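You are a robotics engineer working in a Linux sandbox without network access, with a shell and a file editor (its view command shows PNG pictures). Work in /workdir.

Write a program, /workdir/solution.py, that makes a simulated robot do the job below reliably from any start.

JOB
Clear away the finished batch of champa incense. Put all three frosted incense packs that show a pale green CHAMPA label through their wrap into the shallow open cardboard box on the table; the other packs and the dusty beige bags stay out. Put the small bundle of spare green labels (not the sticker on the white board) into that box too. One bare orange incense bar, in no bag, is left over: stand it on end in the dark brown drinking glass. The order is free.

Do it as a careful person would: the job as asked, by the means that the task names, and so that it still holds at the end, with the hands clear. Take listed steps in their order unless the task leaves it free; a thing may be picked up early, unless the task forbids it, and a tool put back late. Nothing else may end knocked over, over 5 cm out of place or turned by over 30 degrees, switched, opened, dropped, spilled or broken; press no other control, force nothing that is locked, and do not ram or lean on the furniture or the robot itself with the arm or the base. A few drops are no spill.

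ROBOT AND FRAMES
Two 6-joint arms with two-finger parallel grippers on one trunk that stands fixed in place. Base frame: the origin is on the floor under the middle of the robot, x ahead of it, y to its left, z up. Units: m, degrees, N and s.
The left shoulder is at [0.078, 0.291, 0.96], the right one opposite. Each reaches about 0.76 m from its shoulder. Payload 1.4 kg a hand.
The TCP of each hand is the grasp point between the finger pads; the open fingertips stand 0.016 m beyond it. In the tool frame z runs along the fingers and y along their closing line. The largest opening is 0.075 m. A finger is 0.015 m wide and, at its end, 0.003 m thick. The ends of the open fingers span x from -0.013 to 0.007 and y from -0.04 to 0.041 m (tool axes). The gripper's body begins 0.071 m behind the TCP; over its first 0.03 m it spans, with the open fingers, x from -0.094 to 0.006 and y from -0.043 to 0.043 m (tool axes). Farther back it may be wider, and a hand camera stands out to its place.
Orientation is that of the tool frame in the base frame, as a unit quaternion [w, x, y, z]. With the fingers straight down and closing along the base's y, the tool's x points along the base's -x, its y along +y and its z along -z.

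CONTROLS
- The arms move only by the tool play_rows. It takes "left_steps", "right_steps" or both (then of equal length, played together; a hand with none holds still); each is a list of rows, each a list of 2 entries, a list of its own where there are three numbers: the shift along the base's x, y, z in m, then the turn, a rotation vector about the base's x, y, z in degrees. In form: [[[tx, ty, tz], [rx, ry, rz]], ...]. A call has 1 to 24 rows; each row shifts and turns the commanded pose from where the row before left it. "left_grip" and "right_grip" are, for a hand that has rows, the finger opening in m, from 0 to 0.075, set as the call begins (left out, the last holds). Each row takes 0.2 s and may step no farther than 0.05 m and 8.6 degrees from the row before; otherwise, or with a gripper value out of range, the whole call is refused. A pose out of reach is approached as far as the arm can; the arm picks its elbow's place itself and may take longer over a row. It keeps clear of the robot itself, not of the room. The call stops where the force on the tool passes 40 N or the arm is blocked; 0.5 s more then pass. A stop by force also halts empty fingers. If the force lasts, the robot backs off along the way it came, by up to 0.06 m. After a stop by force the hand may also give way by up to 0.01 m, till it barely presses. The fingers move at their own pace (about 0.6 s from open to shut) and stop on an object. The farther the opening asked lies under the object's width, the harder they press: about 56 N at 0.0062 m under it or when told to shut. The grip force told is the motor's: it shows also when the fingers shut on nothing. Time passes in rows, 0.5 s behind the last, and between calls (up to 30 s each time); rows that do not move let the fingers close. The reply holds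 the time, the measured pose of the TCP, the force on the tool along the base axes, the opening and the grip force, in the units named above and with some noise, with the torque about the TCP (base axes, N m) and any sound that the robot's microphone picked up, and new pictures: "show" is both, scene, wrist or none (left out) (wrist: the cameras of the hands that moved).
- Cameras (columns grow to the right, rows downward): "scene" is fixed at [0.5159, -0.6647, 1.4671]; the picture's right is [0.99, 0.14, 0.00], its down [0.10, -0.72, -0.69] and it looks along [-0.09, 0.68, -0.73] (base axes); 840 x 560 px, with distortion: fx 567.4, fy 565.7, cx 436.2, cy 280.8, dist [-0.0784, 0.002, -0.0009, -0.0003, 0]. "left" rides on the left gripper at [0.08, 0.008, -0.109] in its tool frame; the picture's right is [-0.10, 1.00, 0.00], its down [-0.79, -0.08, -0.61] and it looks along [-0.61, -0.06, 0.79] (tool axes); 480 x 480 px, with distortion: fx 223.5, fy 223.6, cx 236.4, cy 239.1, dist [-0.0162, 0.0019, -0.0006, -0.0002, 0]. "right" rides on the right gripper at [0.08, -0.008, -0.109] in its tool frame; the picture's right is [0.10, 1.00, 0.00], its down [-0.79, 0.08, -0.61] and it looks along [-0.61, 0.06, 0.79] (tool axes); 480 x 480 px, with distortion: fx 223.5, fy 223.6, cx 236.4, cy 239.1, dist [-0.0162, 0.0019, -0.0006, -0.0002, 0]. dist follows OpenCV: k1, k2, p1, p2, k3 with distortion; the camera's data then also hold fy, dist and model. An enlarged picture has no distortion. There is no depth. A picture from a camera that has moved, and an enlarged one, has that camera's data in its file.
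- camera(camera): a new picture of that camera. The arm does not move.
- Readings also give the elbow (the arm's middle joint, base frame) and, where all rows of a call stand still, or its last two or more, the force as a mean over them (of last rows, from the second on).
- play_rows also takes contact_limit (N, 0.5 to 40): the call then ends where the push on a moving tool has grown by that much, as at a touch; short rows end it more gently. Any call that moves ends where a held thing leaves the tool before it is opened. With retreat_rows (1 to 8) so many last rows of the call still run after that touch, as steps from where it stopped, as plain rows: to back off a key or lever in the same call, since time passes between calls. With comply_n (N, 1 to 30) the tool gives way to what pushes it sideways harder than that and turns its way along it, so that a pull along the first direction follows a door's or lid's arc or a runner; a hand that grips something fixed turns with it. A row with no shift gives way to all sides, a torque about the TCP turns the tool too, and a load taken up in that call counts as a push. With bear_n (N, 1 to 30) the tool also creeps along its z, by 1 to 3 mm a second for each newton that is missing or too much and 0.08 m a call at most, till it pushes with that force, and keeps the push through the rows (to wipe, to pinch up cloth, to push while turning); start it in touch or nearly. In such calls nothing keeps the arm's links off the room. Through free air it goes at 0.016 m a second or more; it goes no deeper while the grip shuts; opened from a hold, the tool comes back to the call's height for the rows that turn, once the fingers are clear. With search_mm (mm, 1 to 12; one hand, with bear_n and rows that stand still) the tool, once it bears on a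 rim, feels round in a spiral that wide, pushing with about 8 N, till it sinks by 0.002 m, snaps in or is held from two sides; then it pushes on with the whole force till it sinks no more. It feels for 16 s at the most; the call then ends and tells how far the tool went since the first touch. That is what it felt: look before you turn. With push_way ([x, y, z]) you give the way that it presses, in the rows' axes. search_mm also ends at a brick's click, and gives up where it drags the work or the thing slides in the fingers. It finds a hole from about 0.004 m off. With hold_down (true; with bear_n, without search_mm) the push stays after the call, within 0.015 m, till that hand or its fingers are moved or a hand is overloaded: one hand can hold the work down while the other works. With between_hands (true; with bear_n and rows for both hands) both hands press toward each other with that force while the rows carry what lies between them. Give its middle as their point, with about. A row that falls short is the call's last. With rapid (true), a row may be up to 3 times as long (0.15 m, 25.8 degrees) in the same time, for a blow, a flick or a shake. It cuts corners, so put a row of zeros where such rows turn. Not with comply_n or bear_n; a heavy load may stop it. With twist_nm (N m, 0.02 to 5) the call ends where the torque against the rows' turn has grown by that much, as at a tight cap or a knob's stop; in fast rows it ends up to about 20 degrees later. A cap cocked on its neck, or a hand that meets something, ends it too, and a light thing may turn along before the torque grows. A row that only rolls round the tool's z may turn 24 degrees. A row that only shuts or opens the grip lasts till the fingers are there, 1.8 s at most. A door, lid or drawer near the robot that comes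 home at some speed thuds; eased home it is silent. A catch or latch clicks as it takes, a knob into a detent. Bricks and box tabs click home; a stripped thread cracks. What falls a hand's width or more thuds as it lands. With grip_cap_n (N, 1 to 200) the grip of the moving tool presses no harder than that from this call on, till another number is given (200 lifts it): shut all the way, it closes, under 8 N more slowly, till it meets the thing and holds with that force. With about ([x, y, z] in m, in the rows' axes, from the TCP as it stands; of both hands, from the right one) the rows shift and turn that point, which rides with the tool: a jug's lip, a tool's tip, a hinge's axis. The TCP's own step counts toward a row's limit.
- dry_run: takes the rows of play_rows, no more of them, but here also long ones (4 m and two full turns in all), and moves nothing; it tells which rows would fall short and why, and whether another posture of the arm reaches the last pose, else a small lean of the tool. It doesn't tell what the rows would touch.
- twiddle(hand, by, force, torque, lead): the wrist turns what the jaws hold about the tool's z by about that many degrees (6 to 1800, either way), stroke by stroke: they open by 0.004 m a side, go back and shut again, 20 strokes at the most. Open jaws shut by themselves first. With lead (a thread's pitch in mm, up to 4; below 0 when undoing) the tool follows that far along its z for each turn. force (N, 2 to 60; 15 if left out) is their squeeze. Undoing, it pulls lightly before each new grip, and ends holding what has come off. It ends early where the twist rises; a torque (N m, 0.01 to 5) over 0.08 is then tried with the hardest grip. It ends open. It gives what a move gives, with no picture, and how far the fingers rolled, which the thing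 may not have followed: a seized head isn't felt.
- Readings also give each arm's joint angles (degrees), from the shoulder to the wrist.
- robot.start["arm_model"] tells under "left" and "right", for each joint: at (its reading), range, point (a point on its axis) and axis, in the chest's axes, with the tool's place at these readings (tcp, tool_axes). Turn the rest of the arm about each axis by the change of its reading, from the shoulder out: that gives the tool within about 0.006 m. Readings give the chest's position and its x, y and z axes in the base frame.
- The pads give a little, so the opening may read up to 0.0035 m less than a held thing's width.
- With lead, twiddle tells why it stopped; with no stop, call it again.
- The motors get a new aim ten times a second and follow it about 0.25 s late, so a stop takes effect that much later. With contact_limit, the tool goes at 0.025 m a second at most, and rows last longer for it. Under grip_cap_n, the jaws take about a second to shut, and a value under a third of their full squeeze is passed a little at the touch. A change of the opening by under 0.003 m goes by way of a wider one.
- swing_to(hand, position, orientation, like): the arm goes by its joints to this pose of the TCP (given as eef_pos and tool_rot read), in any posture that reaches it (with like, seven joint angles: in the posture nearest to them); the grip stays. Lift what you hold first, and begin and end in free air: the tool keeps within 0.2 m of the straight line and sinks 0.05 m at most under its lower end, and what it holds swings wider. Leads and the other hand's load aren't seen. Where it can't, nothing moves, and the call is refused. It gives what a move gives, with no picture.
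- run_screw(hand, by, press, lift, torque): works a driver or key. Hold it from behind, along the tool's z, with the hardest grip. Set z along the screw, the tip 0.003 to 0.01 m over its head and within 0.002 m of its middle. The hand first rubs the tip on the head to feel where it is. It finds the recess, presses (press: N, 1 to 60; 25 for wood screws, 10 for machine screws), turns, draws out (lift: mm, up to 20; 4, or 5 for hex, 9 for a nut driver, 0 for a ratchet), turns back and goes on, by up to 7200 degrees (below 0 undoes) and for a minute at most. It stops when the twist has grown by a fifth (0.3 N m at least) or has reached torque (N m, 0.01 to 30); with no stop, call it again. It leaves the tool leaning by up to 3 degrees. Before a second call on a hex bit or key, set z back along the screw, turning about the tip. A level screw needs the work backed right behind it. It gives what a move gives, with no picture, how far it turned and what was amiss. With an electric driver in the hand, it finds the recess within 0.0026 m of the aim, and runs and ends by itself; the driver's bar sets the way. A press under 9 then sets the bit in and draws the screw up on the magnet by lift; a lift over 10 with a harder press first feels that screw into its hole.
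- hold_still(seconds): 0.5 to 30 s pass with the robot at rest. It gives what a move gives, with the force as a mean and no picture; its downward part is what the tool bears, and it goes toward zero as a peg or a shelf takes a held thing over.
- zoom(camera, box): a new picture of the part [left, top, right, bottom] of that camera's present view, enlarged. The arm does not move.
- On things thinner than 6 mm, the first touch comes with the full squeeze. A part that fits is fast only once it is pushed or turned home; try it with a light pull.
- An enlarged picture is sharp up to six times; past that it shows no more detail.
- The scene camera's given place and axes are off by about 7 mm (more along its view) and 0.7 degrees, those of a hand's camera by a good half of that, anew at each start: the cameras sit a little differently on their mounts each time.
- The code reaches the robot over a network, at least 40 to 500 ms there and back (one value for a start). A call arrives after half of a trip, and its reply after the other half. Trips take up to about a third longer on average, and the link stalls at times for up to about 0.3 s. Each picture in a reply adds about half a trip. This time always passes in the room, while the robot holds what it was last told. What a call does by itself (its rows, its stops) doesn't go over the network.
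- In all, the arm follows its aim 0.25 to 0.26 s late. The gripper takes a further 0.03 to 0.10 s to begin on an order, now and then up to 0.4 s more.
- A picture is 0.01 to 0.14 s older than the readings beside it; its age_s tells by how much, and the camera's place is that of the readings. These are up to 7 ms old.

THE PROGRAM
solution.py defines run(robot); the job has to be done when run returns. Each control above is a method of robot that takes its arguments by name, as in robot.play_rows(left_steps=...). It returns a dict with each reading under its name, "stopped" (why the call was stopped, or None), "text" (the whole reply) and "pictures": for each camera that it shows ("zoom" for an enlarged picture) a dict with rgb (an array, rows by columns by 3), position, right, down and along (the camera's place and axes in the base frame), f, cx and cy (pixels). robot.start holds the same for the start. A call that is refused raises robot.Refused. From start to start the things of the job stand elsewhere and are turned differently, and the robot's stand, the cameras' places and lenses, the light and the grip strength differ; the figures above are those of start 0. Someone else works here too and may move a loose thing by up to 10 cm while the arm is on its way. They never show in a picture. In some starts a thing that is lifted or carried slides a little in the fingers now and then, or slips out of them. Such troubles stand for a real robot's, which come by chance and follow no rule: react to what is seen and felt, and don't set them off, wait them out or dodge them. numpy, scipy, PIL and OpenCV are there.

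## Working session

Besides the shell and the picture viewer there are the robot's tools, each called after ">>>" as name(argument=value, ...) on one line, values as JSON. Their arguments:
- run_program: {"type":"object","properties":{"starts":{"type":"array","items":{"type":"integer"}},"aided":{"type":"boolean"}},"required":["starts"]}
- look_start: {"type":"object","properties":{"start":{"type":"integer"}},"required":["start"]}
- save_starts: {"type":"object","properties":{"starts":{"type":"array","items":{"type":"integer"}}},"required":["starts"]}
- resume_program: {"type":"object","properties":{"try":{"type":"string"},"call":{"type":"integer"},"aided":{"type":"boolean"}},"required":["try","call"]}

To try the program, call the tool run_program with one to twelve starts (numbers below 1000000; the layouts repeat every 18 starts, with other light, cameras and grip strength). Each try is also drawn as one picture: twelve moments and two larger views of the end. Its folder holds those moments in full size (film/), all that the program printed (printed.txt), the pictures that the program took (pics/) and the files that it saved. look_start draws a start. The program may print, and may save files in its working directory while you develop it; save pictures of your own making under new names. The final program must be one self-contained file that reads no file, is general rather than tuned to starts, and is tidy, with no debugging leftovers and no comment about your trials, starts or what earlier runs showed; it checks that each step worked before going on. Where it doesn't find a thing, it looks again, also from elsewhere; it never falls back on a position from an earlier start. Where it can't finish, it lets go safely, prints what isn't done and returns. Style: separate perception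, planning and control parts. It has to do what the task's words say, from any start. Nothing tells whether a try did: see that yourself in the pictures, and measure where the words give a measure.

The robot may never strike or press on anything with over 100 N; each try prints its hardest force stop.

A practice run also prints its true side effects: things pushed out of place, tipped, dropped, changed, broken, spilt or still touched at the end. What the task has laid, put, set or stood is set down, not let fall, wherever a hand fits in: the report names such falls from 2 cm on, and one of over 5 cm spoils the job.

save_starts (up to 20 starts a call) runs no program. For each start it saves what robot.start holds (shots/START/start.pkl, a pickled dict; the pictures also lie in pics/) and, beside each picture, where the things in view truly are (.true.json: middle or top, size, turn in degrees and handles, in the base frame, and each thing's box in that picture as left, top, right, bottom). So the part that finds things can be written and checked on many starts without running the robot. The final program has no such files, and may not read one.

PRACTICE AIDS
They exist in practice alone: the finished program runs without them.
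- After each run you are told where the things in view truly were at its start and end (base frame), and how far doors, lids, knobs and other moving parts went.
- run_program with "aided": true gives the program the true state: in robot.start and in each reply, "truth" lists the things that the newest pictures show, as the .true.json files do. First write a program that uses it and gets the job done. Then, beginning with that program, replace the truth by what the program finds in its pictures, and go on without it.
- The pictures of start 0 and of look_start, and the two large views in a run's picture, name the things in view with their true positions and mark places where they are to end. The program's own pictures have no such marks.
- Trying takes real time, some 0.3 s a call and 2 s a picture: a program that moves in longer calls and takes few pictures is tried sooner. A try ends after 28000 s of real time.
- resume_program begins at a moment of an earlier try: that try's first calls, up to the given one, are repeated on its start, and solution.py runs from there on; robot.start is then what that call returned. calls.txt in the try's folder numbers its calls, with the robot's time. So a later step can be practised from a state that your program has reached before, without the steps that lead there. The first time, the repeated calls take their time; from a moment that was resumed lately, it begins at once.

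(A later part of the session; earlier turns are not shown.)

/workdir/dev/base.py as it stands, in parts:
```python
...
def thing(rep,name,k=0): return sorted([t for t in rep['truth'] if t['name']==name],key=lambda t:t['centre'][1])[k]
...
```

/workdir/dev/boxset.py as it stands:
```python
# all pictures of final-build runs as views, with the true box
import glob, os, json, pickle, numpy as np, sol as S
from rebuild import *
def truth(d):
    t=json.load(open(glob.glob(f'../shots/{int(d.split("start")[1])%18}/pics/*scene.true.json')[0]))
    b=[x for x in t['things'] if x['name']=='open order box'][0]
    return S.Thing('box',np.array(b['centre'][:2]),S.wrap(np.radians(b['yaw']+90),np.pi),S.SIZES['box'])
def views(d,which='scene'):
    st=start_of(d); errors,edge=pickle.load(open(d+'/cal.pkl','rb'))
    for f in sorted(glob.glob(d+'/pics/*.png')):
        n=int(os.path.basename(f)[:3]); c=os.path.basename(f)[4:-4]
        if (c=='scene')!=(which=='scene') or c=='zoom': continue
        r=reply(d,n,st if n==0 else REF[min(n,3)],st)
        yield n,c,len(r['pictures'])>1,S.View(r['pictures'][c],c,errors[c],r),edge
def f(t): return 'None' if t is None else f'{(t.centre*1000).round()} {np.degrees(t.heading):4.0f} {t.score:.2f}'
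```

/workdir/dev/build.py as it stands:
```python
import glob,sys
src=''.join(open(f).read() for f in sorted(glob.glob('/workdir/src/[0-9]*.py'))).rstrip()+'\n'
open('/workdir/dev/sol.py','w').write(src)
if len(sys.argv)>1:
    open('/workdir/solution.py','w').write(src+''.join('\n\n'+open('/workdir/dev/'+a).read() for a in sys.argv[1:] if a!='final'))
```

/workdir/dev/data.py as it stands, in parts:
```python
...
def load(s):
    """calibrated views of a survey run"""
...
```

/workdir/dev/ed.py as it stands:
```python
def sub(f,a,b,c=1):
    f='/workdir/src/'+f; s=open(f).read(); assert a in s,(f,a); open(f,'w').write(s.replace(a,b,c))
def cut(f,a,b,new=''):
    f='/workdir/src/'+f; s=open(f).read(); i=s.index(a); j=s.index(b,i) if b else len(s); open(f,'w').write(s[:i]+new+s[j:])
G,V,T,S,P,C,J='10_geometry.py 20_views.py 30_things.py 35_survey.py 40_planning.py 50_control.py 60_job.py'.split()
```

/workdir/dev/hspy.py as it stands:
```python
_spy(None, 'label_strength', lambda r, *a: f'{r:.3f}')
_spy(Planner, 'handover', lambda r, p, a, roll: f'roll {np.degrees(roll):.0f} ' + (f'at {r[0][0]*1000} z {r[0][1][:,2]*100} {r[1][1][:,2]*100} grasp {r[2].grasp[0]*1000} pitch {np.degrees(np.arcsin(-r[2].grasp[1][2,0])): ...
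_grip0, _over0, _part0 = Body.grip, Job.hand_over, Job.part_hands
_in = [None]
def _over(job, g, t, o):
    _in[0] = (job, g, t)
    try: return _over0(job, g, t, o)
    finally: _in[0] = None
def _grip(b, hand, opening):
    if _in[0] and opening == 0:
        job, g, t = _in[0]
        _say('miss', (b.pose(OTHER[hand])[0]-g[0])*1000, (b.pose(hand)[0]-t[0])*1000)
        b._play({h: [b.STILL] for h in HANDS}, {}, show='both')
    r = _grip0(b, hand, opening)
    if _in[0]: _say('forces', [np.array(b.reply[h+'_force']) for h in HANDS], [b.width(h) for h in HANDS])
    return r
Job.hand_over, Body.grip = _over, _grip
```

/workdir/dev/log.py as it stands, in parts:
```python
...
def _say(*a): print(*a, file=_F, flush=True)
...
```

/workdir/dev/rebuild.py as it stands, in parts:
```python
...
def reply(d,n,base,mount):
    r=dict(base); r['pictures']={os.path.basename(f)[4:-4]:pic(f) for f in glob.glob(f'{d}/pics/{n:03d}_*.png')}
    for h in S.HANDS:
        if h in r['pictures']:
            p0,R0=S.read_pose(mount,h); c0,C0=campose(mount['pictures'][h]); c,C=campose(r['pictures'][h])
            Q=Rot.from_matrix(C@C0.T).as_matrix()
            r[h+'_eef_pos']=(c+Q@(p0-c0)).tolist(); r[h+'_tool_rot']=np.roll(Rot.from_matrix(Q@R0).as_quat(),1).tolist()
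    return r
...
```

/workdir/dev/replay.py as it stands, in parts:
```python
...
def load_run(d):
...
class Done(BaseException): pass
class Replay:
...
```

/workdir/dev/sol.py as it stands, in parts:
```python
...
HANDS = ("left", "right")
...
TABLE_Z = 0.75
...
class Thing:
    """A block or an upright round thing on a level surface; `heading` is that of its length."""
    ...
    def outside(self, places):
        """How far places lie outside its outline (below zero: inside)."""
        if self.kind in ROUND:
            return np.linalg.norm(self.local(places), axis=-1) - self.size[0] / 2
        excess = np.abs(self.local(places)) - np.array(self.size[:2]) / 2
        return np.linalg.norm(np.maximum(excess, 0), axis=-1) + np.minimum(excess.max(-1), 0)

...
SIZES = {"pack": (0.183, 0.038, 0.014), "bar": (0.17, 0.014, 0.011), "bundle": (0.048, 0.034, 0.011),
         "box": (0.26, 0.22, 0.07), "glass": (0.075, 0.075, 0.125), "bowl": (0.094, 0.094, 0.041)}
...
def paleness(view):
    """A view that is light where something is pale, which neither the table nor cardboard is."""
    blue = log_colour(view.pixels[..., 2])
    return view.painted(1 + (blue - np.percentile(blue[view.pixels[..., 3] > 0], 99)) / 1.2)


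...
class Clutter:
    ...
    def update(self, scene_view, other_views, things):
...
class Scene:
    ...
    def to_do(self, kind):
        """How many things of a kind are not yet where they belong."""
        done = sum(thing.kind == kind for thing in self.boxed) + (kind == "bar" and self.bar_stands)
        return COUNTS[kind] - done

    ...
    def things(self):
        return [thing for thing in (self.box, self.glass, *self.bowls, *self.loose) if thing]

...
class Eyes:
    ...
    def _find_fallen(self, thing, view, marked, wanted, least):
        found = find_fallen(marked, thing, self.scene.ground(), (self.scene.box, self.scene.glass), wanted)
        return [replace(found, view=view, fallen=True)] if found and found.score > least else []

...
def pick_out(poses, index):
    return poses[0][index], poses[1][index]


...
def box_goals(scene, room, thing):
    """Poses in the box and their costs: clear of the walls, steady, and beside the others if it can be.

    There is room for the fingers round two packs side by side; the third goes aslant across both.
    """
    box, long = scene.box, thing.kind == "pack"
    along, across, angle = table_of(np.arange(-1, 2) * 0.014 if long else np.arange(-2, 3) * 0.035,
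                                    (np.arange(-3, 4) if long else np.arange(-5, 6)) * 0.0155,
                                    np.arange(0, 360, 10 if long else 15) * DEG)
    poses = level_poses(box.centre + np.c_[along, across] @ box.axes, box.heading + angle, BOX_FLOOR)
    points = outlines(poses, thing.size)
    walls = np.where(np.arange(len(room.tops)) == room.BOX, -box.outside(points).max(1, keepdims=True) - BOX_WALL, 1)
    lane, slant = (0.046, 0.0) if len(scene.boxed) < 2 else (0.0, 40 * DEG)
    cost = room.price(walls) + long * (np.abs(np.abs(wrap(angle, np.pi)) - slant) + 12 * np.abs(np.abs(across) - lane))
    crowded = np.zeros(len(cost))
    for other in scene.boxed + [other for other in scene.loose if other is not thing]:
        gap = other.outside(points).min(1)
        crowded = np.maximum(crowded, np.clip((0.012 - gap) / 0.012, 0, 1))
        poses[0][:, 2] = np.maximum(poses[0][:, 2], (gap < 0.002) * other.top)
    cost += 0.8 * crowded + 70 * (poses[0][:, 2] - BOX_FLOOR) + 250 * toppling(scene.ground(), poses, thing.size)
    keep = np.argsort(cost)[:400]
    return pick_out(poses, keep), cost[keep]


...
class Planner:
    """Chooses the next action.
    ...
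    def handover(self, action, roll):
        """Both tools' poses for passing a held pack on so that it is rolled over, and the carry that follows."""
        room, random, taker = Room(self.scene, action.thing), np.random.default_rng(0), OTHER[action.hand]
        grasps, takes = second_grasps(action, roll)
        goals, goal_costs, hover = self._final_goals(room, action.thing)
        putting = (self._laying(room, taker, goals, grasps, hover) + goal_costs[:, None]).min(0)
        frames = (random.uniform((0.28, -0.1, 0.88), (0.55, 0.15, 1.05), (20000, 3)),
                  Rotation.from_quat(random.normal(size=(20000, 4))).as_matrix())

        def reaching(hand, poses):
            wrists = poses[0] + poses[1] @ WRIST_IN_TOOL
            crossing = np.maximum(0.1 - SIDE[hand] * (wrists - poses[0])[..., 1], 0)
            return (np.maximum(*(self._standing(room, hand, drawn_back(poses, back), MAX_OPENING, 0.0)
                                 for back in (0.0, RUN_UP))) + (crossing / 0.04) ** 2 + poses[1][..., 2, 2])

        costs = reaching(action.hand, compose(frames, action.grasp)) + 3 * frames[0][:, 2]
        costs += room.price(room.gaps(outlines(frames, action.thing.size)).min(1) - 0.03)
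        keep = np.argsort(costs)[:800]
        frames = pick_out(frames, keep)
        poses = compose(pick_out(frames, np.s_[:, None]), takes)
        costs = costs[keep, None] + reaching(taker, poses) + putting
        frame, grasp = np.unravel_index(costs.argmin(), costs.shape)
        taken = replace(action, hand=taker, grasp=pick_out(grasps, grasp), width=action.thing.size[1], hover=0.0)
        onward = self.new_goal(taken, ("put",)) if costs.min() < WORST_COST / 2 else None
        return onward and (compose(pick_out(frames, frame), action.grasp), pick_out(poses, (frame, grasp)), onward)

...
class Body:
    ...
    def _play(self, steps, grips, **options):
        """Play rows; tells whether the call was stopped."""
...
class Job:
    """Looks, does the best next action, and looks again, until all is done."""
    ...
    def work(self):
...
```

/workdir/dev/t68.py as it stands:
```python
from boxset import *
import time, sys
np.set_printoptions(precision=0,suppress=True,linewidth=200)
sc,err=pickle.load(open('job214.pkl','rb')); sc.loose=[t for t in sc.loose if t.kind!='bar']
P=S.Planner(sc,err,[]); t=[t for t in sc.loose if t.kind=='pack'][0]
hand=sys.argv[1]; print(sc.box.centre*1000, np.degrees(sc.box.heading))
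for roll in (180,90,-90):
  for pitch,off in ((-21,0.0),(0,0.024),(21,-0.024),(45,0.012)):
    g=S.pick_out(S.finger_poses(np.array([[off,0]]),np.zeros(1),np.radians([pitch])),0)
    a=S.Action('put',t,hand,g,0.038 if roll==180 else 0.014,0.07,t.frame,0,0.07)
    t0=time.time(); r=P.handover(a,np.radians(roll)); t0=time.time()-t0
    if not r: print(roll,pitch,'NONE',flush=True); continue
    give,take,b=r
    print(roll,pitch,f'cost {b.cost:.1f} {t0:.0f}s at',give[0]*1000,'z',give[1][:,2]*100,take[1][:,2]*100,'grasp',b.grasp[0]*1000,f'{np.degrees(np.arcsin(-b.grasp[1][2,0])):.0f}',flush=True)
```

```bash
cd /workdir/dev; python - <<'E'
from ed import *
sub(P,'''        taken = replace(action, hand=taker, grasp=pick_out(grasps, grasp), width=action.thing.size[1], hover=0.0)
''','''        taken = replace(action, hand=taker, grasp=pick_out(grasps.poses, grasp), width=grasps.widths[0], hover=0.0)
''')
E
python build.py
(python t68.py left > o0.txt 2>&1 & python t68.py right > o1.txt 2>&1; wait); cat o0.txt o1.txt
```

```text
[444. -97.] -79.49999999999997
180 -21 cost 0.3 2s at [435. -58. 903.] z [ 41. -89. -21.] [-12.  73. -67.] grasp [-53.  -0.  15.] 35
180 0 cost 0.3 3s at [ 451.  -69. 1032.] z [ 20. -97.  13.] [ 18.  87. -46.] grasp [-44.  -0.  16.] 30
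180 21 cost 0.3 3s at [ 390.  -60. 1035.] z [ 31. -93. -19.] [51. 86. -7.] grasp [44.  0. 16.] 30
180 45 cost 0.2 2s at [435.  74. 961.] z [  6. -90. -42.] [ 27.  95. -18.] grasp [63. -0. 16.] 5
90 -21 cost 0.2 2s at [444. -22. 897.] z [ 22. -75. -62.] [ 16.  77. -62.] grasp [-66.  -0.  16.] 25
90 0 cost 0.2 2s at [416.  66. 892.] z [ 32. -63. -71.] [ -6.  73. -68.] grasp [-66.  -0.  16.] 25
90 21 cost 0.4 2s at [319.  98. 904.] z [-29. -69. -66.] [ 24.  77. -60.] grasp [67. -0. 15.] 35
90 45 cost 0.4 2s at [356.  52. 918.] z [-22. -80. -56.] [ 17.  83. -53.] grasp [67. -0. 15.] 35
-90 -21 cost 0.5 2s at [337. -61. 989.] z [ 34. -71. -62.] [  6.  62. -78.] grasp [-56.  -0.  16.] 10
-90 0 cost 0.3 2s at [342. -97. 987.] z [ 42. -70. -57.] [  8.  66. -75.] grasp [-56.  -0.  16.] 15
-90 21 cost 0.4 2s at [ 332.  -17. 1023.] z [ 38. -76. -53.] [ 18.  78. -60.] grasp [67. -0. 15.] 35
-90 45 cost 0.4 2s at [311.  37. 926.] z [ 27. -75. -60.] [-15.  87. -48.] grasp [67. -0. 15.] 35
[444. -97.] -79.49999999999997
180 -21 cost 0.6 2s at [427. 108. 927.] z [ 17.  98. -12.] [-11. -64. -76.] grasp [-53.  -0.  15.] 35
180 0 cost 0.6 2s at [ 328.   59. 1017.] z [35. 94. -3.] [-17. -83. -53.] grasp [-43.  -0.  15.] 35
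180 21 cost 0.6 3s at [481.  79. 972.] z [39. 92.  5.] [ 53. -83. -17.] grasp [43.  0. 15.] 35
180 45 cost 0.2 2s at [ 518.  -39. 1024.] z [  5.  92. -40.] [ 32. -94.  -8.] grasp [64. -0. 16.] 10
90 -21 cost 0.4 2s at [376. -96. 936.] z [-20.  75. -63.] [ 57. -60. -57.] grasp [-67.  -0.  15.] 35
90 0 cost 0.2 2s at [ 304.  -73. 1002.] z [ -2.  77. -64.] [ 87. -30. -38.] grasp [-47.  -0.  15.] 35
90 21 cost 0.4 2s at [309.  35. 933.] z [ 31.  73. -61.] [-13. -76. -64.] grasp [67. -0. 15.] 35
90 45 cost 0.4 2s at [290.  62. 933.] z [ -3.  90. -43.] [-13. -76. -64.] grasp [67. -0. 15.] 35
-90 -21 cost 0.2 2s at [403.  82. 906.] z [ 12.  85. -52.] [ -6. -64. -77.] grasp [-66.  -0.  16.] 25
-90 0 cost 0.2 3s at [420.  70. 903.] z [ 43.  68. -60.] [ -6. -64. -77.] grasp [-66.  -0.  16.] 25
-90 21 cost 0.4 2s at [ 268. -106. 1016.] z [ 18.  61. -77.] [ 19. -90. -39.] grasp [67. -0. 15.] 35
-90 45 cost 0.4 2s at [299. -88. 936.] z [ -9.  86. -51.] [ 12. -81. -58.] grasp [67. -0. 15.] 35
```

```bash
cd /workdir; cat src/50_control.py | sed -n 1,122p; grep -n "class Thing" -A22 src/30_things.py; sed -n 64,68p runs/025_start223/calls.txt | cut -c1-200; sed -n 103,107p runs/026_start214/calls.txt | cut -c1-200; ls runs/025_start223/pics | grep -E '^06' | tr '\n' ' '; ls runs/026_start214/pics | grep -E '^1[01]' | tr '\n' ' '
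```

```text
# ======================================================================================
# Control
# ======================================================================================

class Trouble(Exception):
    """A step has not worked out."""


class Body:
    """Moves the arms along paths of true joint angles and minds what they have been told."""

    ROW_SHIFT, ROW_TURN, MOST_ROWS = 0.046, 8 * DEG, 24
    STILL = [[0.0, 0.0, 0.0], [0.0, 0.0, 0.0]]
    SAG = 0.012                              # how far a soft arm stays behind when it turns to rise
    # Newtons that count as a touch in each attempt, and the height up to which that is believed.
    TOUCHES = ((9, 0.003), (15, 0.007), (22, 0.01), (22, 0.01))

    def __init__(self, robot):
        self.robot, self.reply = robot, robot.start
        self.aims = {hand: read_pose(robot.start, hand) for hand in HANDS}
        self.offsets = {hand: np.zeros(6) for hand in HANDS}       # true joint angles less their readings

    def joints(self, hand):
        return arm_joints(hand, *read_pose(self.reply, hand)) + self.offsets[hand]

    def pose(self, hand):
        return arm_pose(hand, self.joints(hand))

    def width(self, hand):
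        return self.reply[hand + "_grip_width"]

    def lag(self, hand):
        """How far friction and weight keep the joints behind their command."""
        return arm_joints(hand, *self.aims[hand]) - arm_joints(hand, *read_pose(self.reply, hand))

    def follow(self, paths, grips=None, show="none", pace=1.0):
        """Play a path for one hand or for both; the hands come to rest before a picture."""
        rows = {hand: self._rows(hand, path, pace) for hand, path in paths.items()}
        count = max(map(len, rows.values())) + (1 if show == "none" else 2)
        calls = np.array_split(np.arange(count), -(-count // self.MOST_ROWS))
        for part in calls:
            steps = {hand: [own[k] if k < len(own) else self.STILL for k in part] for hand, own in rows.items()}
            if self._play(steps, grips or {}, show=show if part is calls[-1] else "none"):
                raise Trouble(self.reply["stopped"].split(";")[0])
        return self.reply

    def move(self, hand, pose, **options):
        return self.follow({hand: straight(hand, self.pose(hand), pose)}, **options)

    def grip(self, hand, opening):
        self._play({hand: [self.STILL]}, {hand: opening})
        return self.width(hand)

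    def rise(self, hand, height):
        """Go straight up, as far as the arm reaches."""
        start = self.pose(hand)
        path = straight(hand, start, raised(start, height + self.SAG))
        reached = np.isfinite(path).all(1).cumprod().sum()
        if reached > 1:
            self.follow({hand: path[:reached]})

    def slide(self, hand, pose):
        """Go slowly straight to a pose; the lag that shows on the first stretch is made up for on the rest."""
        path = straight(hand, self.pose(hand), pose)
        self.follow({hand: path[:4]}, pace=0.45)
        self.follow({hand: path[3:] + self.lag(hand)}, pace=0.45)

    def relax(self, hand):
        """Take the command back to where the hand is, so that it presses no more."""
        if np.linalg.norm(self.aims[hand][0] - read_pose(self.reply, hand)[0]) > 0.005:
            self.follow({hand: np.array([self.joints(hand)] * 2)})

    def touch_down(self, hand, pose, beyond):
        """Feel down to a pose, and at most so far beyond it; tells how far above it the hand has stopped.

        The joints' lag is measured on the first stretch and made up for.  Their friction can also
        feign a touch, so after an early one the hand tries again more firmly.
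        """
        height = self.pose(hand)[0][2] - pose[0][2]
        self.move(hand, raised(pose, height - 0.012))
        lag = self.lag(hand)
        for force, believed in self.TOUCHES:
            start = raised(pose, self.pose(hand)[0][2] - pose[0][2])
            rows = self._rows(hand, straight(hand, start, raised(pose, -beyond)) + lag, 0.25)
            touched = self._play({hand: rows[:self.MOST_ROWS]}, {}, contact_limit=force)
            height = self.pose(hand)[0][2] - pose[0][2]
            if not touched or height < believed:
                break
        return height

    def _rows(self, hand, path, pace):
        joints = np.vstack([arm_joints(hand, *self.aims[hand]), path[1:] - self.offsets[hand]])
        if not np.isfinite(joints).all():
            raise Trouble("a pose is out of reach")
        position, axes = arm_pose(hand, joints)
        effort = np.maximum(np.linalg.norm(np.diff(position, axis=0), axis=1) / self.ROW_SHIFT,
                            Rotation.from_matrix(axes[1:] @ axes[:-1].transpose(0, 2, 1)).magnitude() / self.ROW_TURN)
        progress = np.r_[0, np.cumsum(effort / pace + 1e-9)]
        marks = np.linspace(0, progress[-1], int(np.ceil(progress[-1])) + 1)
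        position, axes = arm_pose(hand, np.array([np.interp(marks, progress, angles) for angles in joints.T]).T)
        return [[(position[k + 1] - position[k]).tolist(), (turn_between(axes[k], axes[k + 1]) / DEG).tolist()]
                for k in range(len(marks) - 1)]

    def _play(self, steps, grips, **options):
        """Play rows; tells whether the call was stopped."""
        options.update({hand + "_steps": rows for hand, rows in steps.items()})
        options.update({hand + "_grip": float(opening) for hand, opening in grips.items()})
        try:
            self.reply = self.robot.play_rows(**options)
        except self.robot.Refused as refusal:
            raise Trouble(f"a move was refused ({refusal})") from refusal
        for hand, rows in steps.items():
            for shift, rotation in rows:
                position, axes = self.aims[hand]
                self.aims[hand] = position + shift, turn(np.array(rotation) * DEG) @ axes
            if self.reply["stopped"] or any(key.startswith(hand + " hand out of reach") for key in self.reply):
                self.aims[hand] = read_pose(self.reply, hand)
        if "left the tool" in (self.reply["stopped"] or ""):
            raise Trouble("it has slipped from the fingers")
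        return bool(self.reply["stopped"])


6:class Thing:
7-    """A block or an upright round thing on a level surface; `heading` is that of its length."""
8-    kind: str
9-    centre: np.ndarray
10-    heading: float
11-    size: tuple                              # length, width, height
12-    score: float = 1.0
13-    foot: float = TABLE_Z
14-    view: View = None                        # the picture that it was found in
15-    tilt: float = 0.0                        # how steeply it rises along its heading, if it leans on something
16-    fallen: bool = False                     # whether it was found by its outline alone, after a slip
17-
18-    @property
19-    def axes(self):
20-        return np.array([unit(self.heading), unit(self.heading + np.pi / 2)])
21-
22-    @property
23-    def frame(self):
24-        """The pose of its own frame, whose origin is the middle of its underside."""
25-        return at_height(self.centre, self.foot), turn(self.heading * UP) @ turn([0, -self.tilt, 0])
26-
27-    @property
28-    def top(self):
64 180.4 s play_rows
65 181.5 s play_rows
66 185.9 s play_rows
67 188.4 s zoom
68 188.7 s zoom
103 296.6 s play_rows
104 298.1 s play_rows
105 301.9 s play_rows
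106 320.8 s play_rows
107 324.1 s play_rows
060_scene.json 060_scene.png 061_zoom.json 061_zoom.png 062_zoom.json 062_zoom.png 063_zoom.json 063_zoom.png 064_zoom.json 064_zoom.png 065_right.json 065_right.png 065_scene.json 065_scene.png 066_right.json 066_right.png 066_scene.json 066_scene.png 103_scene.json 103_scene.png 104_left.json 104_left.png 104_scene.json 104_scene.png 105_left.json 105_left.png 105_scene.json 105_scene.png 110_left.json 110_left.png 110_scene.json 110_scene.png 112_scene.json 112_scene.png 113_right.json 113_right.png 113_scene.json 113_scene.png 114_right.json 114_right.png 114_scene.json 114_scene.png 
```

```bash
cd /workdir; python -c "
import json,glob
f=sorted(glob.glob('shots/*/pics/*scene*.true.json'))[0]; d=json.load(open(f)); print(type(d)); 
L=d if isinstance(d,list) else d.get('things',d)
for t in (L if isinstance(L,list) else L.items()):
    s=str(t)
    if any(k in s for k in ('champa','bundle','bar','label')): print(s[:300])
"; grep -n "def find_fallen" -A45 src/30_things.py; grep -n "def arrivals" -A22 src/*.py
```

```text
<class 'dict'>
{'name': 'incense bar', 'centre': [0.47, 0.02, 0.755], 'size': [0.014, 0.17, 0.011], 'yaw': -90.0, 'tilt': 0, 'foot_top_z': [0.75, 0.761], 'box': [411, 275, 508, 294]}
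{'name': 'bundle of champa labels', 'centre': [0.686, 0.141, 0.755], 'size': [0.034, 0.048, 0.011], 'yaw': 19.0, 'tilt': 0, 'foot_top_z': [0.75, 0.761], 'box': [567, 239, 594, 262]}
{'name': 'label slip', 'centre': [0.529, 0.065, 0.751], 'corners': [[0.554, 0.057, 0.751], [0.552, 0.078, 0.751], [0.505, 0.074, 0.751], [0.506, 0.053, 0.751]], 'top_z': 0.751, 'box': [481, 267, 508, 277]}
{'name': 'sealed bundle of cellophane bags', 'centre': [0.454, 0.421, 0.752], 'corners': [[0.597, 0.387, 0.753], [0.344, 0.518, 0.753], [0.311, 0.456, 0.753], [0.564, 0.325, 0.752]], 'top_z': 0.753, 'box': [411, 131, 533, 187]}
523:def find_fallen(view, thing, ground, holders, wanted):
524-    """The likeliest pose of a thing that shows light in a view, at one of the `wanted` places, however it lies."""
525-    random, grid = np.random.default_rng(0), Grid.over(WORK_AREA, 0.004)
526-    grey, seen = view.ortho(grid, TABLE_Z + 0.015)
527-    places = grid.places()[ndimage.binary_opening(seen & (grey[..., 0] > 150)) & wanted(grid.places())]
528-    if not len(places):
529-        return None
530-    poses = np.c_[random.choice(places, 9000) + random.normal(0, 0.012, (9000, 2)), random.uniform(0, np.pi, 9000)]
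531-    for spread in (0.012, 0.008, 0.005, 0.003, 0.002, 0.001):
532-        scores, foot, tilt = outline_scores(view, thing.size, poses, ground, holders, max(spread, 0.003))
533-        order = np.argsort(-scores * wanted(poses[:, :2]))
534-        k = order[0]
535-        best = replace(thing, centre=poses[k, :2], heading=poses[k, 2], score=float(scores[k]), foot=float(foot[k]),
536-                       tilt=tilt[k])
537-        poses = np.repeat(poses[order[:30]], 50, 0)
538-        poses += random.normal(0, spread, poses.shape) * [1, 1, 2 / thing.size[0]] * random.random((len(poses), 1))
539-    return best
540-
541-
542-class Clutter:
543-    """Where unnamed things lie on the table.
544-
545-    The table is dark and the things on it are light, but so is its sheen.  Sheen moves with the
546-    viewpoint, so a place is bare if any view shows it dark, and stays so while it looks the same.
547-    """
548-
549-    def __init__(self, edge):
550-        self.grid = Grid.over(WORK_AREA, 0.002)
551-        self.on_table = self.grid.places()[..., 0] > edge
552-        self.taken = self.on_table.copy()
553-        self.last_light = np.full(self.grid.shape, np.nan)
554-        self.named = np.zeros(self.grid.shape, bool)
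555-
556-    def taken_at(self, places):
557-        return ndimage.map_coordinates(self.taken, np.moveaxis(self.grid.cell(places), -1, 0), order=0)
558-
559-    def update(self, scene_view, other_views, things):
560-        light, dark, seen = self._look(scene_view, things)
561-        change = light - self.last_light
562-        change -= np.nanmedian(change[seen & self.on_table]) if np.isfinite(change[seen]).any() else 0
563-        arrived = ndimage.binary_opening(seen & ~dark & (change > 0.3), iterations=2)
564-        named = np.any([t.outside(self.grid.places()) < 0.007 for t in things] + [~self.on_table], 0)
565-        stayed = seen & (np.abs(change) < 0.12)
566-        self.taken = (self.taken | arrived | self.named & stayed) & ~dark & ~named
567-        self.last_light, self.named = np.where(seen, light, self.last_light), named
568-        self.clear(other_views, things)
src/30_things.py:479:def arrivals(before, after, taken):
src/30_things.py-480-    """The later of two scene views, light where a thing has come to lie that was taken from its place."""
src/30_things.py-481-    earlier, later = (cv2.GaussianBlur(log_colour(view.pixels[..., 0 if taken.kind == "bar" else 2]), (0, 0), 0.8)
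src/30_things.py-482-                      for view in (before, after))
src/30_things.py-483-    gain = later - earlier - np.median(later - earlier)
src/30_things.py-484-    values = (gain + np.where(after.covered(block_points(taken), 1), 0.55, -0.06)) / 0.3
src/30_things.py-485-    return after.painted(ndimage.grey_opening(values, 5) * (before.pixels[..., 3] > 0))
src/30_things.py-486-
src/30_things.py-487-
src/30_things.py-488-def paleness(view):
src/30_things.py-489-    """A view that is light where something is pale, which neither the table nor cardboard is."""
src/30_things.py-490-    blue = log_colour(view.pixels[..., 2])
src/30_things.py-491-    return view.painted(1 + (blue - np.percentile(blue[view.pixels[..., 3] > 0], 99)) / 1.2)
src/30_things.py-492-
src/30_things.py-493-
src/30_things.py-494-def resting(poses, length, ground):
src/30_things.py-495-    """The height of the middle and the tilt with which a rod settles at each pose (x, y, heading)."""
src/30_things.py-496-    along, tilts = np.linspace(-0.5, 0.5, int(length / 0.004)) * length, np.arange(-48, 49, 2) * DEG
src/30_things.py-497-    heights = ground(poses[:, None, :2] + along[:, None] * unit(poses[:, None, 2])).astype(np.float32)
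src/30_things.py-498-    rises = np.where(np.abs(along) <= length / 2 * np.cos(tilts)[:, None], np.outer(np.tan(tilts), along), np.inf)
src/30_things.py-499-    middles = np.array([(heights - rise).max(1) for rise in rises.astype(np.float32)])
src/30_things.py-500-    return middles.min(0).astype(float).round(4), tilts[middles.argmin(0)]
src/30_things.py-501-
```

```bash
cd /workdir/dev; cat > inject.py <<'E'
# practice only: rebuilds the job's state from the truth after a resume
Job.MOST_SETBACKS, Job.MOST_ACTIONS = 3, 2
_bear = Job.get_bearings
def _b(job):
    job.body._play({h: [job.body.STILL] for h in HANDS}, {}, show='both')
    truth = job.body.reply['truth']
    truth = truth.get('things', truth) if isinstance(truth, dict) else truth
    _bear(job)
    sc = job.scene; seen = set()
    for t in truth:
        n = t['name']
        if 'centre' not in t or (n, tuple(t['centre'])) in seen: continue
        seen.add((n, tuple(t['centre'])))
        kind = 'bar' if n == 'incense bar' else 'bundle' if 'champa labels' in n else 'pack' if 'champa' in n.lower() and 'pack' in n else None
        if not kind: continue
        _say(t)
        c = np.array(t['centre'])
        th = Thing(kind, c[:2], np.radians(t['yaw'] + 90), SIZES[kind], foot=max(c[2] - SIZES[kind][2] / 2, TABLE_Z), view=sc.overview)
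        if kind == 'bar': sc.bar_stands = c[2] > 0.8
        elif sc.box.outside(c[:2]) < 0: sc.boxed.append(th)
        elif kind == 'pack' and t['tilt'] > 45:
            sc.dropped['pack'] = th
            sc.loose = [o for o in sc.loose if np.linalg.norm(o.centre - c[:2]) > 0.03]
            sc.loose += job.eyes._find_fallen(th, sc.overview, paleness(sc.overview), lambda p: np.linalg.norm(p - c[:2], axis=-1) < 0.025, 0.0)
            sc.loose[-1] = replace(sc.loose[-1], foot=TABLE_Z, tilt=0.0)
    sc.loose = [o for o in sc.loose if sc.to_do(o.kind)]
    sc.clutter.update(sc.overview, [], sc.things())
    _say('injected', ' | '.join(map(_th, sc.loose)), 'boxed', ' | '.join(map(_th, sc.boxed)))
Job.get_bearings = _b
E
python build.py log.py inject.py hspy.py; python -c "
import json,glob
f=sorted(glob.glob('../shots/*/pics/*scene*.true.json'))[0]; d=json.load(open(f)); print(d.keys()); print([ (t['name'], 'centre' in t) for t in d['things'] if 'pack' in t['name']])
import pickle
f=open('../runs/027_start218/log.pkl','rb'); r=pickle.load(f)[2]; print(type(r['truth']), str(r['truth'])[:300])"
```

```text
dict_keys(['time_s', 'things'])
[('incense pack', True), ('incense pack', True), ('incense pack', True), ('incense pack', True), ('incense pack', True), ('incense pack', True)]
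<class 'list'> [{'name': 'incense bar', 'centre': [0.376, 0.066, 0.755], 'size': [0.014, 0.17, 0.011], 'yaw': 102.0, 'tilt': 0, 'foot_top_z': [0.75, 0.761]}, {'name': 'tumbler', 'top': [0.562, -0.054, 0.754], 'size': [0.045, 0.045], 'yaw': 102.0}, {'name': 'incense pack', 'centre': [0.333, 0.128, 0.757], 'size': [
```

```bash
cd /workdir/dev; sed -i "s/'pack' if 'champa' in n.lower() and 'pack' in n else None/'pack' if n == 'incense pack' else None/" inject.py; python build.py log.py inject.py hspy.py; python -m py_compile ../solution.py
```

```text
(no output)
```

>>> resume_program(try="026_start214", call=105, aided=true)

```text
start 214: the program ran to its end; ended at 438 s after 40 calls; force stops 0; side effects: pack champa tipped; picture: runs/028_start214/film.png
truly, at the start (base frame, m): incense bar middle [0.406, 0.079, 0.755], turned 94.0 degrees; tumbler top [0.638, -0.094, 0.754], turned 174.0 degrees; incense pack middle [0.428, 0.165, 0.757], turned -96.0 degrees; order box top [0.445, -0.099, 0.754], turned 11.0 degrees; incense pack middle [0.436, 0.201, 0.758], turned -97.0 degrees; bundle of champa labels middle [0.582, 0.188, 0.755], turned -35.0 degrees; incense pack middle [0.422, 0.242, 0.757], turned -97.0 degrees; tape strip middle [0.25, 0.029, 0.75], turned -84.0 degrees; tape strip middle [0.25, 0.085, 0.75], turned -90.0 degrees; open order box middle [0.445, -0.099, 0.785], turned 11.0 degrees; incense pack middle [0.415, 0.313, 0.757], turned -107.0 degrees; label slip middle [0.479, 0.115, 0.751]; incense pack middle [0.419, 0.352, 0.763], turned -106.0 degrees; incense pack middle [0.415, 0.392, 0.761], turned -106.0 degrees; dark brown glass tumbler middle [0.638, -0.094, 0.813], turned 174.0 degrees; packing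 tape roll middle [0.387, -0.421, 0.774], turned -90.0 degrees
truly, at the end (base frame, m): incense bar middle [0.648, -0.083, 0.839], turned 97.0 degrees; tumbler top [0.638, -0.094, 0.754], turned 174.0 degrees; incense pack middle [0.415, -0.093, 0.761], turned -169.0 degrees; order box top [0.446, -0.099, 0.754], turned 11.0 degrees; incense pack middle [0.489, -0.102, 0.771], turned -170.0 degrees; bundle of champa labels middle [0.583, 0.188, 0.755], turned -34.0 degrees; incense pack middle [0.416, -0.111, 0.778], turned -131.0 degrees; packing tape roll middle [0.387, -0.421, 0.774], turned -90.0 degrees; sealed bundle of cellophane bags middle [0.404, 0.471, 0.752]; incense pack middle [0.415, 0.392, 0.761], turned -106.0 degrees; incense pack middle [0.419, 0.352, 0.763], turned -106.0 degrees; incense pack middle [0.415, 0.313, 0.757], turned -107.0 degrees; new cellophane bag middle [0.438, -0.625, 0.75]; mobile phone middle [0.525, -0.515, 0.754], turned -82.0 degrees; new cellophane bag middle [0.438, -0.705, 0.75]
Not done: bundle.
```

```bash
cd /workdir; cut -c1-250 runs/028_start214/trace.txt
```

```text
   #1 left rows 1 wall 3/3 t 303.1 p [ 246.  440. 1007.] F [3. 1. 1.] w 0.0001  
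   #2 left rows 10 wall 18/21 t 306.3 p [429. 156. 941.] F [-7.  2. -2.] w 0.0001  
   #3 left rows 7 wall 13/34 t 308.8 p [458. 339. 945.] F [ 5. -0.  2.] w 0.0001  
   #4 left rows 14 wall 25/59 t 312.7 p [ 238.  440. 1002.] F [2. 1. 3.] w 0.0001  
calibrate edge 0.249 [[0.9, -0.4, 0.7, 0.9, 2.6, -0.1], [0.4, -0.3, 1.2, -1.6, 0.3, 2.0]]
find_holders box [444. -95.] -78 s0.66 glass [636. -90.] 0 s0.54
survey box [444. -95.] -78 s0.66 | glass [636. -90.] 0 s0.54 | bowl [ 388. -430.] 0 s0.88 | bowl [605. 293.] 0 s0.84 | pack [420. 245.] -7 s0.77 | bar [ 694. -201.] -67 s0.50 | bundle [580. 189.] 56 s0.94
{'name': 'incense bar', 'centre': [0.648, -0.083, 0.839], 'size': [0.014, 0.17, 0.011], 'yaw': 97.0, 'tilt': 90, 'foot_top_z': [0.754, 0.924]}
{'name': 'incense pack', 'centre': [0.414, -0.093, 0.761], 'size': [0.036, 0.179, 0.013], 'yaw': -169.0, 'tilt': 0, 'foot_top_z': [0.754, 0.767]}
{'name': 'incense pack', 'centre': [0.398, 0.104, 0.767], 'size': [0.034, 0.186, 0.016], 'yaw': 79.0, 'tilt': 90, 'foot_top_z': [0.75, 0.784]}
find_fallen scene pack [395. 105.] 168 s0.39
{'name': 'bundle of champa labels', 'centre': [0.583, 0.188, 0.755], 'size': [0.034, 0.048, 0.011], 'yaw': -34.0, 'tilt': 0, 'foot_top_z': [0.75, 0.761]}
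{'name': 'incense pack', 'centre': [0.422, 0.244, 0.757], 'size': [0.042, 0.184, 0.013], 'yaw': -98.0, 'tilt': 0, 'foot_top_z': [0.75, 0.763]}
{'name': 'incense pack', 'centre': [0.415, 0.392, 0.761], 'size': [0.042, 0.182, 0.016], 'yaw': -106.0, 'tilt': 4, 'foot_top_z': [0.75, 0.772]}
{'name': 'incense pack', 'centre': [0.419, 0.352, 0.763], 'size': [0.029, 0.202, 0.025], 'yaw': -106.0, 'tilt': 0, 'foot_top_z': [0.75, 0.775]}
{'name': 'incense pack', 'centre': [0.415, 0.313, 0.757], 'size': [0.036, 0.184, 0.013], 'yaw': -107.0, 'tilt': 0, 'foot_top_z': [0.75, 0.763]}
injected pack [420. 245.] -7 s0.77 | bundle [580. 189.] 56 s0.94 | pack [395. 105.] 168 s0.39 F boxed pack [414. -93.] -79 s1.00 z754 tilt 0
next_action ==== put pack [395. 105.] 168 s0.39 F right pitch 21 at [366. 111. 766.] open 70 to [ 483. -131.  770.] cost 0.9
   #12 right rows 18 wall 35/147 t 358.1 p [366. 105. 842.] F [-5. -6. -1.] w 0.0698  
locate n 69 shift [ 2. -0. -5.] own [-0.1, 0.5, 0.3, -1.0, 0.4, -0.5]
find_holders box [444. -95.] -78 s0.66 glass [636. -90.] 0 s0.55
   #13 right rows 3 wall 7/155 t 361.3 p [367. 107. 808.] F [0. 1. 2.] w 0.0698  
confirm pack [395. 105.] 168 s0.39 F | wrist: pack [366.  78.] -12 s0.31 like -0.10 0.88
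   #14 right rows 2 wall 4/160 t 363.3 p [368. 108. 803.] F [0. 0. 1.] w 0.0698  
   #15 right rows 4 wall 14/174 t 365.8 p [364. 105. 770.] F [-0. -0.  0.] w 0.0698 stopped in row 4 (right hand): the force on the tool changed by as much as was asked; the  
touch_down height -4.2 off [-1. -2. -4.]
   #16 right rows 1 wall 2/176 t 367.2 p [364. 105. 772.] F [-2. -3.  0.] w 0.0153  
label_strength 0.036
handover roll 90 NONE
   #17 right rows 3 wall 7/183 t 369.4 p [359.  99. 847.] F [ 0. -2. -2.] w 0.0153  
   #18 right rows 19 wall 33/217 t 374.4 p [ 481. -133.  870.] F [6. 2. 0.] w 0.0153  
find_holders box [445. -95.] -78 s0.52 glass [636. -90.] 0 s0.54
locate n 30 shift [-4.  4.  1.] own [0.7, -0.1, -0.1, 0.5, 0.4, 0.9]
   #19 right rows 2 wall 5/224 t 377.2 p [ 485. -135.  860.] F [3. 2. 0.] w 0.0153  
   #20 right rows 10 wall 7/231 t 378.7 p [ 486. -137.  851.] F [ 1.  1. -2.] w 0.0152 stopped in row 2 (right hand): the force on the tool changed by as much as was asked; the  
   #21 right rows 10 wall 37/269 t 383.7 p [ 494. -133.  774.] F [-6. -1.  8.] w 0.0152  
touch_down height -0.9 off [ 6.  3. -1.]
   #22 right rows 2 wall 5/273 t 384.9 p [ 494. -134.  776.] F [-5. -2. -0.] w 0.0152  
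   #23 right rows 1 wall 1/274 t 386.1 p [ 494. -134.  776.] F [-5. -1. -0.] w 0.0272  
   #24 right rows 4 wall 8/282 t 387.7 p [ 493. -138.  885.] F [-4.  0. -3.] w 0.0272  
   #25 right rows 15 wall 26/308 t 391.9 p [ 243. -441. 1011.] F [ 2. -1.  2.] w 0.0272  
find_holders box [444. -94.] -78 s0.75 glass [636. -90.] 0 s0.54
covers_box_floor 0.32125263898662915
find_holders box [443. -95.] -79 s0.75 glass [636. -90.] 0 s0.54
survey box [443. -95.] -79 s0.75 | glass [636. -90.] 0 s0.54 | bowl [ 388. -430.] 0 s0.88 | bowl [605. 292.] 0 s0.85 | pack [420. 245.] -7 s0.77 | bundle [580. 189.] 56 s0.94
next_action ==== put pack [420. 245.] -7 s0.77 left pitch 21 at [403. 247. 766.] open 75 to [428. -70. 784.] cost 2.1
   #26 left rows 10 wall 19/332 t 399.2 p [411. 242. 844.] F [-0.  0.  1.] w 0.0746  
locate n 115 shift [-0. -0.  0.] own [0.4, -0.2, 0.2, -0.1, 0.7, 0.5]
find_holders box [443. -95.] -79 s0.75 glass [636. -90.] 0 s0.54
   #27 left rows 4 wall 8/342 t 402.9 p [410. 242. 802.] F [-0. -1.  3.] w 0.0746  
confirm pack [421. 246.] -9 s0.77 | wrist: pack [422. 246.] -9 s0.62 like 0.77 -1.00
   #28 left rows 2 wall 5/347 t 404.8 p [410. 244. 794.] F [-1. -1.  3.] w 0.0746  
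   #29 left rows 4 wall 15/362 t 407.2 p [411. 247. 769.] F [-0. -1.  2.] w 0.0746 stopped in row 4 (left hand): the force on the tool changed by as much as was asked; the c 
touch_down height 1.3 off [-1.  1.  1.]
   #30 left rows 1 wall 2/364 t 408.9 p [412. 247. 769.] F [1. 0. 0.] w 0.0417  
   #31 left rows 3 wall 6/370 t 410.3 p [408. 248. 845.] F [ 0. -1. -2.] w 0.0417  
   #32 left rows 10 wall 18/388 t 413.6 p [432. -73. 887.] F [-3.  2. -0.] w 0.0416  
find_holders box [443. -95.] -79 s0.75 glass [636. -90.] 0 s0.55
locate n 95 shift [ 2.  2. -4.] own [-0.2, 0.4, 0.1, -0.2, 0.3, -0.8]
   #33 left rows 2 wall 5/395 t 416.6 p [432. -75. 879.] F [ 5. -4.  1.] w 0.0416  
   #34 left rows 12 wall 30/424 t 420.7 p [431. -76. 810.] F [-2.  2.  1.] w 0.0416 stopped in row 8 (left hand): the force on the tool changed by as much as was asked; the c 
   #35 left rows 6 wall 22/447 t 424.1 p [450. -92. 809.] F [ 0. -0.  1.] w 0.0416 stopped in row 6 (left hand): the force on the tool changed by as much as was asked; the c 
   #36 left rows 8 wall 29/476 t 428.1 p [449. -94. 804.] F [-2.  1. 18.] w 0.0416  
touch_down height 15.2 off [ 18. -17.  15.]
   #37 left rows 3 wall 7/483 t 429.5 p [451. -94. 809.] F [-5.  5.  1.] w 0.0416  
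   #38 left rows 1 wall 1/484 t 430.8 p [450. -96. 809.] F [-2.  1.  1.] w 0.0537  
   #39 left rows 4 wall 8/492 t 432.5 p [447. -95. 910.] F [ 1. -0. -2.] w 0.0536  
   #40 left rows 17 wall 29/521 t 437.3 p [ 250.  442. 1000.] F [3. 2. 2.] w 0.0536  
find_holders box [445. -95.] -78 s0.80 glass [636. -90.] 0 s0.54
covers_box_floor 0.6294447910168434
find_holders box [444. -95.] -78 s0.79 glass [636. -90.] 0 s0.54
survey box [444. -95.] -78 s0.79 | glass [636. -90.] 0 s0.54 | bowl [ 387. -430.] 0 s0.89 | bowl [605. 292.] 0 s0.83 | bundle [580. 189.] 56 s0.94
```

```bash
cd /workdir/dev; cat boxset.py | head -40; cat replay.py
```

```text
# all pictures of final-build runs as views, with the true box
import glob, os, json, pickle, numpy as np, sol as S
from rebuild import *
def truth(d):
    t=json.load(open(glob.glob(f'../shots/{int(d.split("start")[1])%18}/pics/*scene.true.json')[0]))
    b=[x for x in t['things'] if x['name']=='open order box'][0]
    return S.Thing('box',np.array(b['centre'][:2]),S.wrap(np.radians(b['yaw']+90),np.pi),S.SIZES['box'])
def views(d,which='scene'):
    st=start_of(d); errors,edge=pickle.load(open(d+'/cal.pkl','rb'))
    for f in sorted(glob.glob(d+'/pics/*.png')):
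        n=int(os.path.basename(f)[:3]); c=os.path.basename(f)[4:-4]
        if (c=='scene')!=(which=='scene') or c=='zoom': continue
        r=reply(d,n,st if n==0 else REF[min(n,3)],st)
        yield n,c,len(r['pictures'])>1,S.View(r['pictures'][c],c,errors[c],r),edge
def f(t): return 'None' if t is None else f'{(t.centre*1000).round()} {np.degrees(t.heading):4.0f} {t.score:.2f}'
import pickle, cv2, numpy as np, os, json
def load_run(d):
    d = d if os.path.isdir(d) else '/workdir/runs/' + d
    f = open(d + '/log.pkl', 'rb'); out = []
    while True:
        try: out.append(pickle.load(f))
        except EOFError: break
    import glob
    files = {}
    for fn in sorted(glob.glob(d + '/pics/*.png')): files.setdefault(os.path.basename(fn)[4:-4], []).append(fn)
    for n, (name, k, rep) in enumerate(out):
        for c, p in rep.get('pictures', {}).items():
            if files.get(c): p['file'] = files[c].pop(0); p['rgb'] = cv2.imread(p['file'])[..., ::-1].copy()
    return out
class Done(BaseException): pass
class Replay:
    class Refused(Exception): pass
    def __init__(s, log, stop=None): s.log = log; s.start = log[0][2]; s.n = 0; s.stop = stop
    def play_rows(s, **k):
        s.n += 1
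        while s.n < len(s.log) and s.log[s.n][0] != 'play_rows': s.n += 1
        if s.n >= len(s.log) or (s.stop and s.n > s.stop): raise Done()
        return s.log[s.n][2]
    def zoom(s, camera, box):
        best, n = (0.5, None), s.n + 1
        while n < len(s.log) and s.log[n][0] == 'zoom':
            b = s.log[n][1]['box']
            i = max(0, min(b[2], box[2]) - max(b[0], box[0])) * max(0, min(b[3], box[3]) - max(b[1], box[1]))
            i /= (box[2] - box[0]) * (box[3] - box[1])
            if i > best[0] and s.log[n][1]['camera'] == camera: best = (i, s.log[n][2])
            n += 1
        return best[1] or {'pictures': {'zoom': s.log[s.n][2]['pictures'][camera]}}
```

```bash
cd /workdir/dev; cat > t69.py <<'E'
from replay import *
import sol as S, sys
np.set_printoptions(precision=1,suppress=True,linewidth=200)
S._say=print; S._th=lambda t: f'{t.kind} {t.centre*1000}'
exec(open('inject.py').read(), S.__dict__)
log=load_run('028_start214')
job=S.Job(Replay(log))
def h(p,a,roll):
    pickle.dump((p,a,roll),open('h214.pkl','wb')); raise Done()
S.Planner.handover=h
try: job.work()
except Done: pass
E
python t69.py | tail -1; cat > t70.py <<'E'
import pickle, sol as S, numpy as np, inspect, textwrap
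np.set_printoptions(precision=1,suppress=True,linewidth=200)
p,a,roll=pickle.load(open('h214.pkl','rb'))
print(a.hand, a.grasp[0]*1000, a.grasp[1], a.width, roll)
src=textwrap.dedent(inspect.getsource(S.Planner.handover)).replace('    frame, grasp = np','    print("grasp",np.sort(grasps.costs)[:9],"put",np.sort(putting)[:9],"total",np.sort(costs.ravel())[:9], np.isfinite(costs).sum())\n    frame, grasp = np').replace('    keep = np','    print("giver",np.sort(costs)[[0,100,400,799]])\n    keep = np')
exec(src,S.__dict__)
for r in (roll,-roll,np.pi): print(r, S.handover(p,a,r) is not None)
E
python t70.py
```

```text
injected pack [420.4 244.7] | bundle [580.1 189.1] | pack [394.9 104.6] boxed pack [414. -93.]
right [29.1 -0.  16.4] [[ 0.9 -0.  -0.4]
 [-0.  -1.   0. ]
 [-0.4  0.  -0.9]] 0.038 1.5707963267948966
giver [1.8 2.3 2.9 4.6]
grasp [1.5 2.1 2.9 2.9] put [11.8 13.2 13.5 16.6] total [13.3 13.4 13.4 13.4 13.5 13.5 13.5 13.5 13.5] 700
1.5707963267948966 False
giver [1.8 2.3 2.9 4.6]
grasp [1.5 2.1 2.9 2.9] put [11.8 13.2 13.5 16.6] total [17.5 18.2 18.5  inf  inf  inf  inf  inf  inf] 3
-1.5707963267948966 False
giver [1.8 2.3 2.9 4.6]
grasp [0.2 0.2 0.2 0.2 0.2 0.2 0.2 0.2 0.2] put [0.5 0.5 0.5 0.6 0.6 0.6 0.6 0.7 0.8] total [6.5 6.5 6.7 6.8 6.8 6.8 6.9 7.  7. ] 90
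3.141592653589793 True
```

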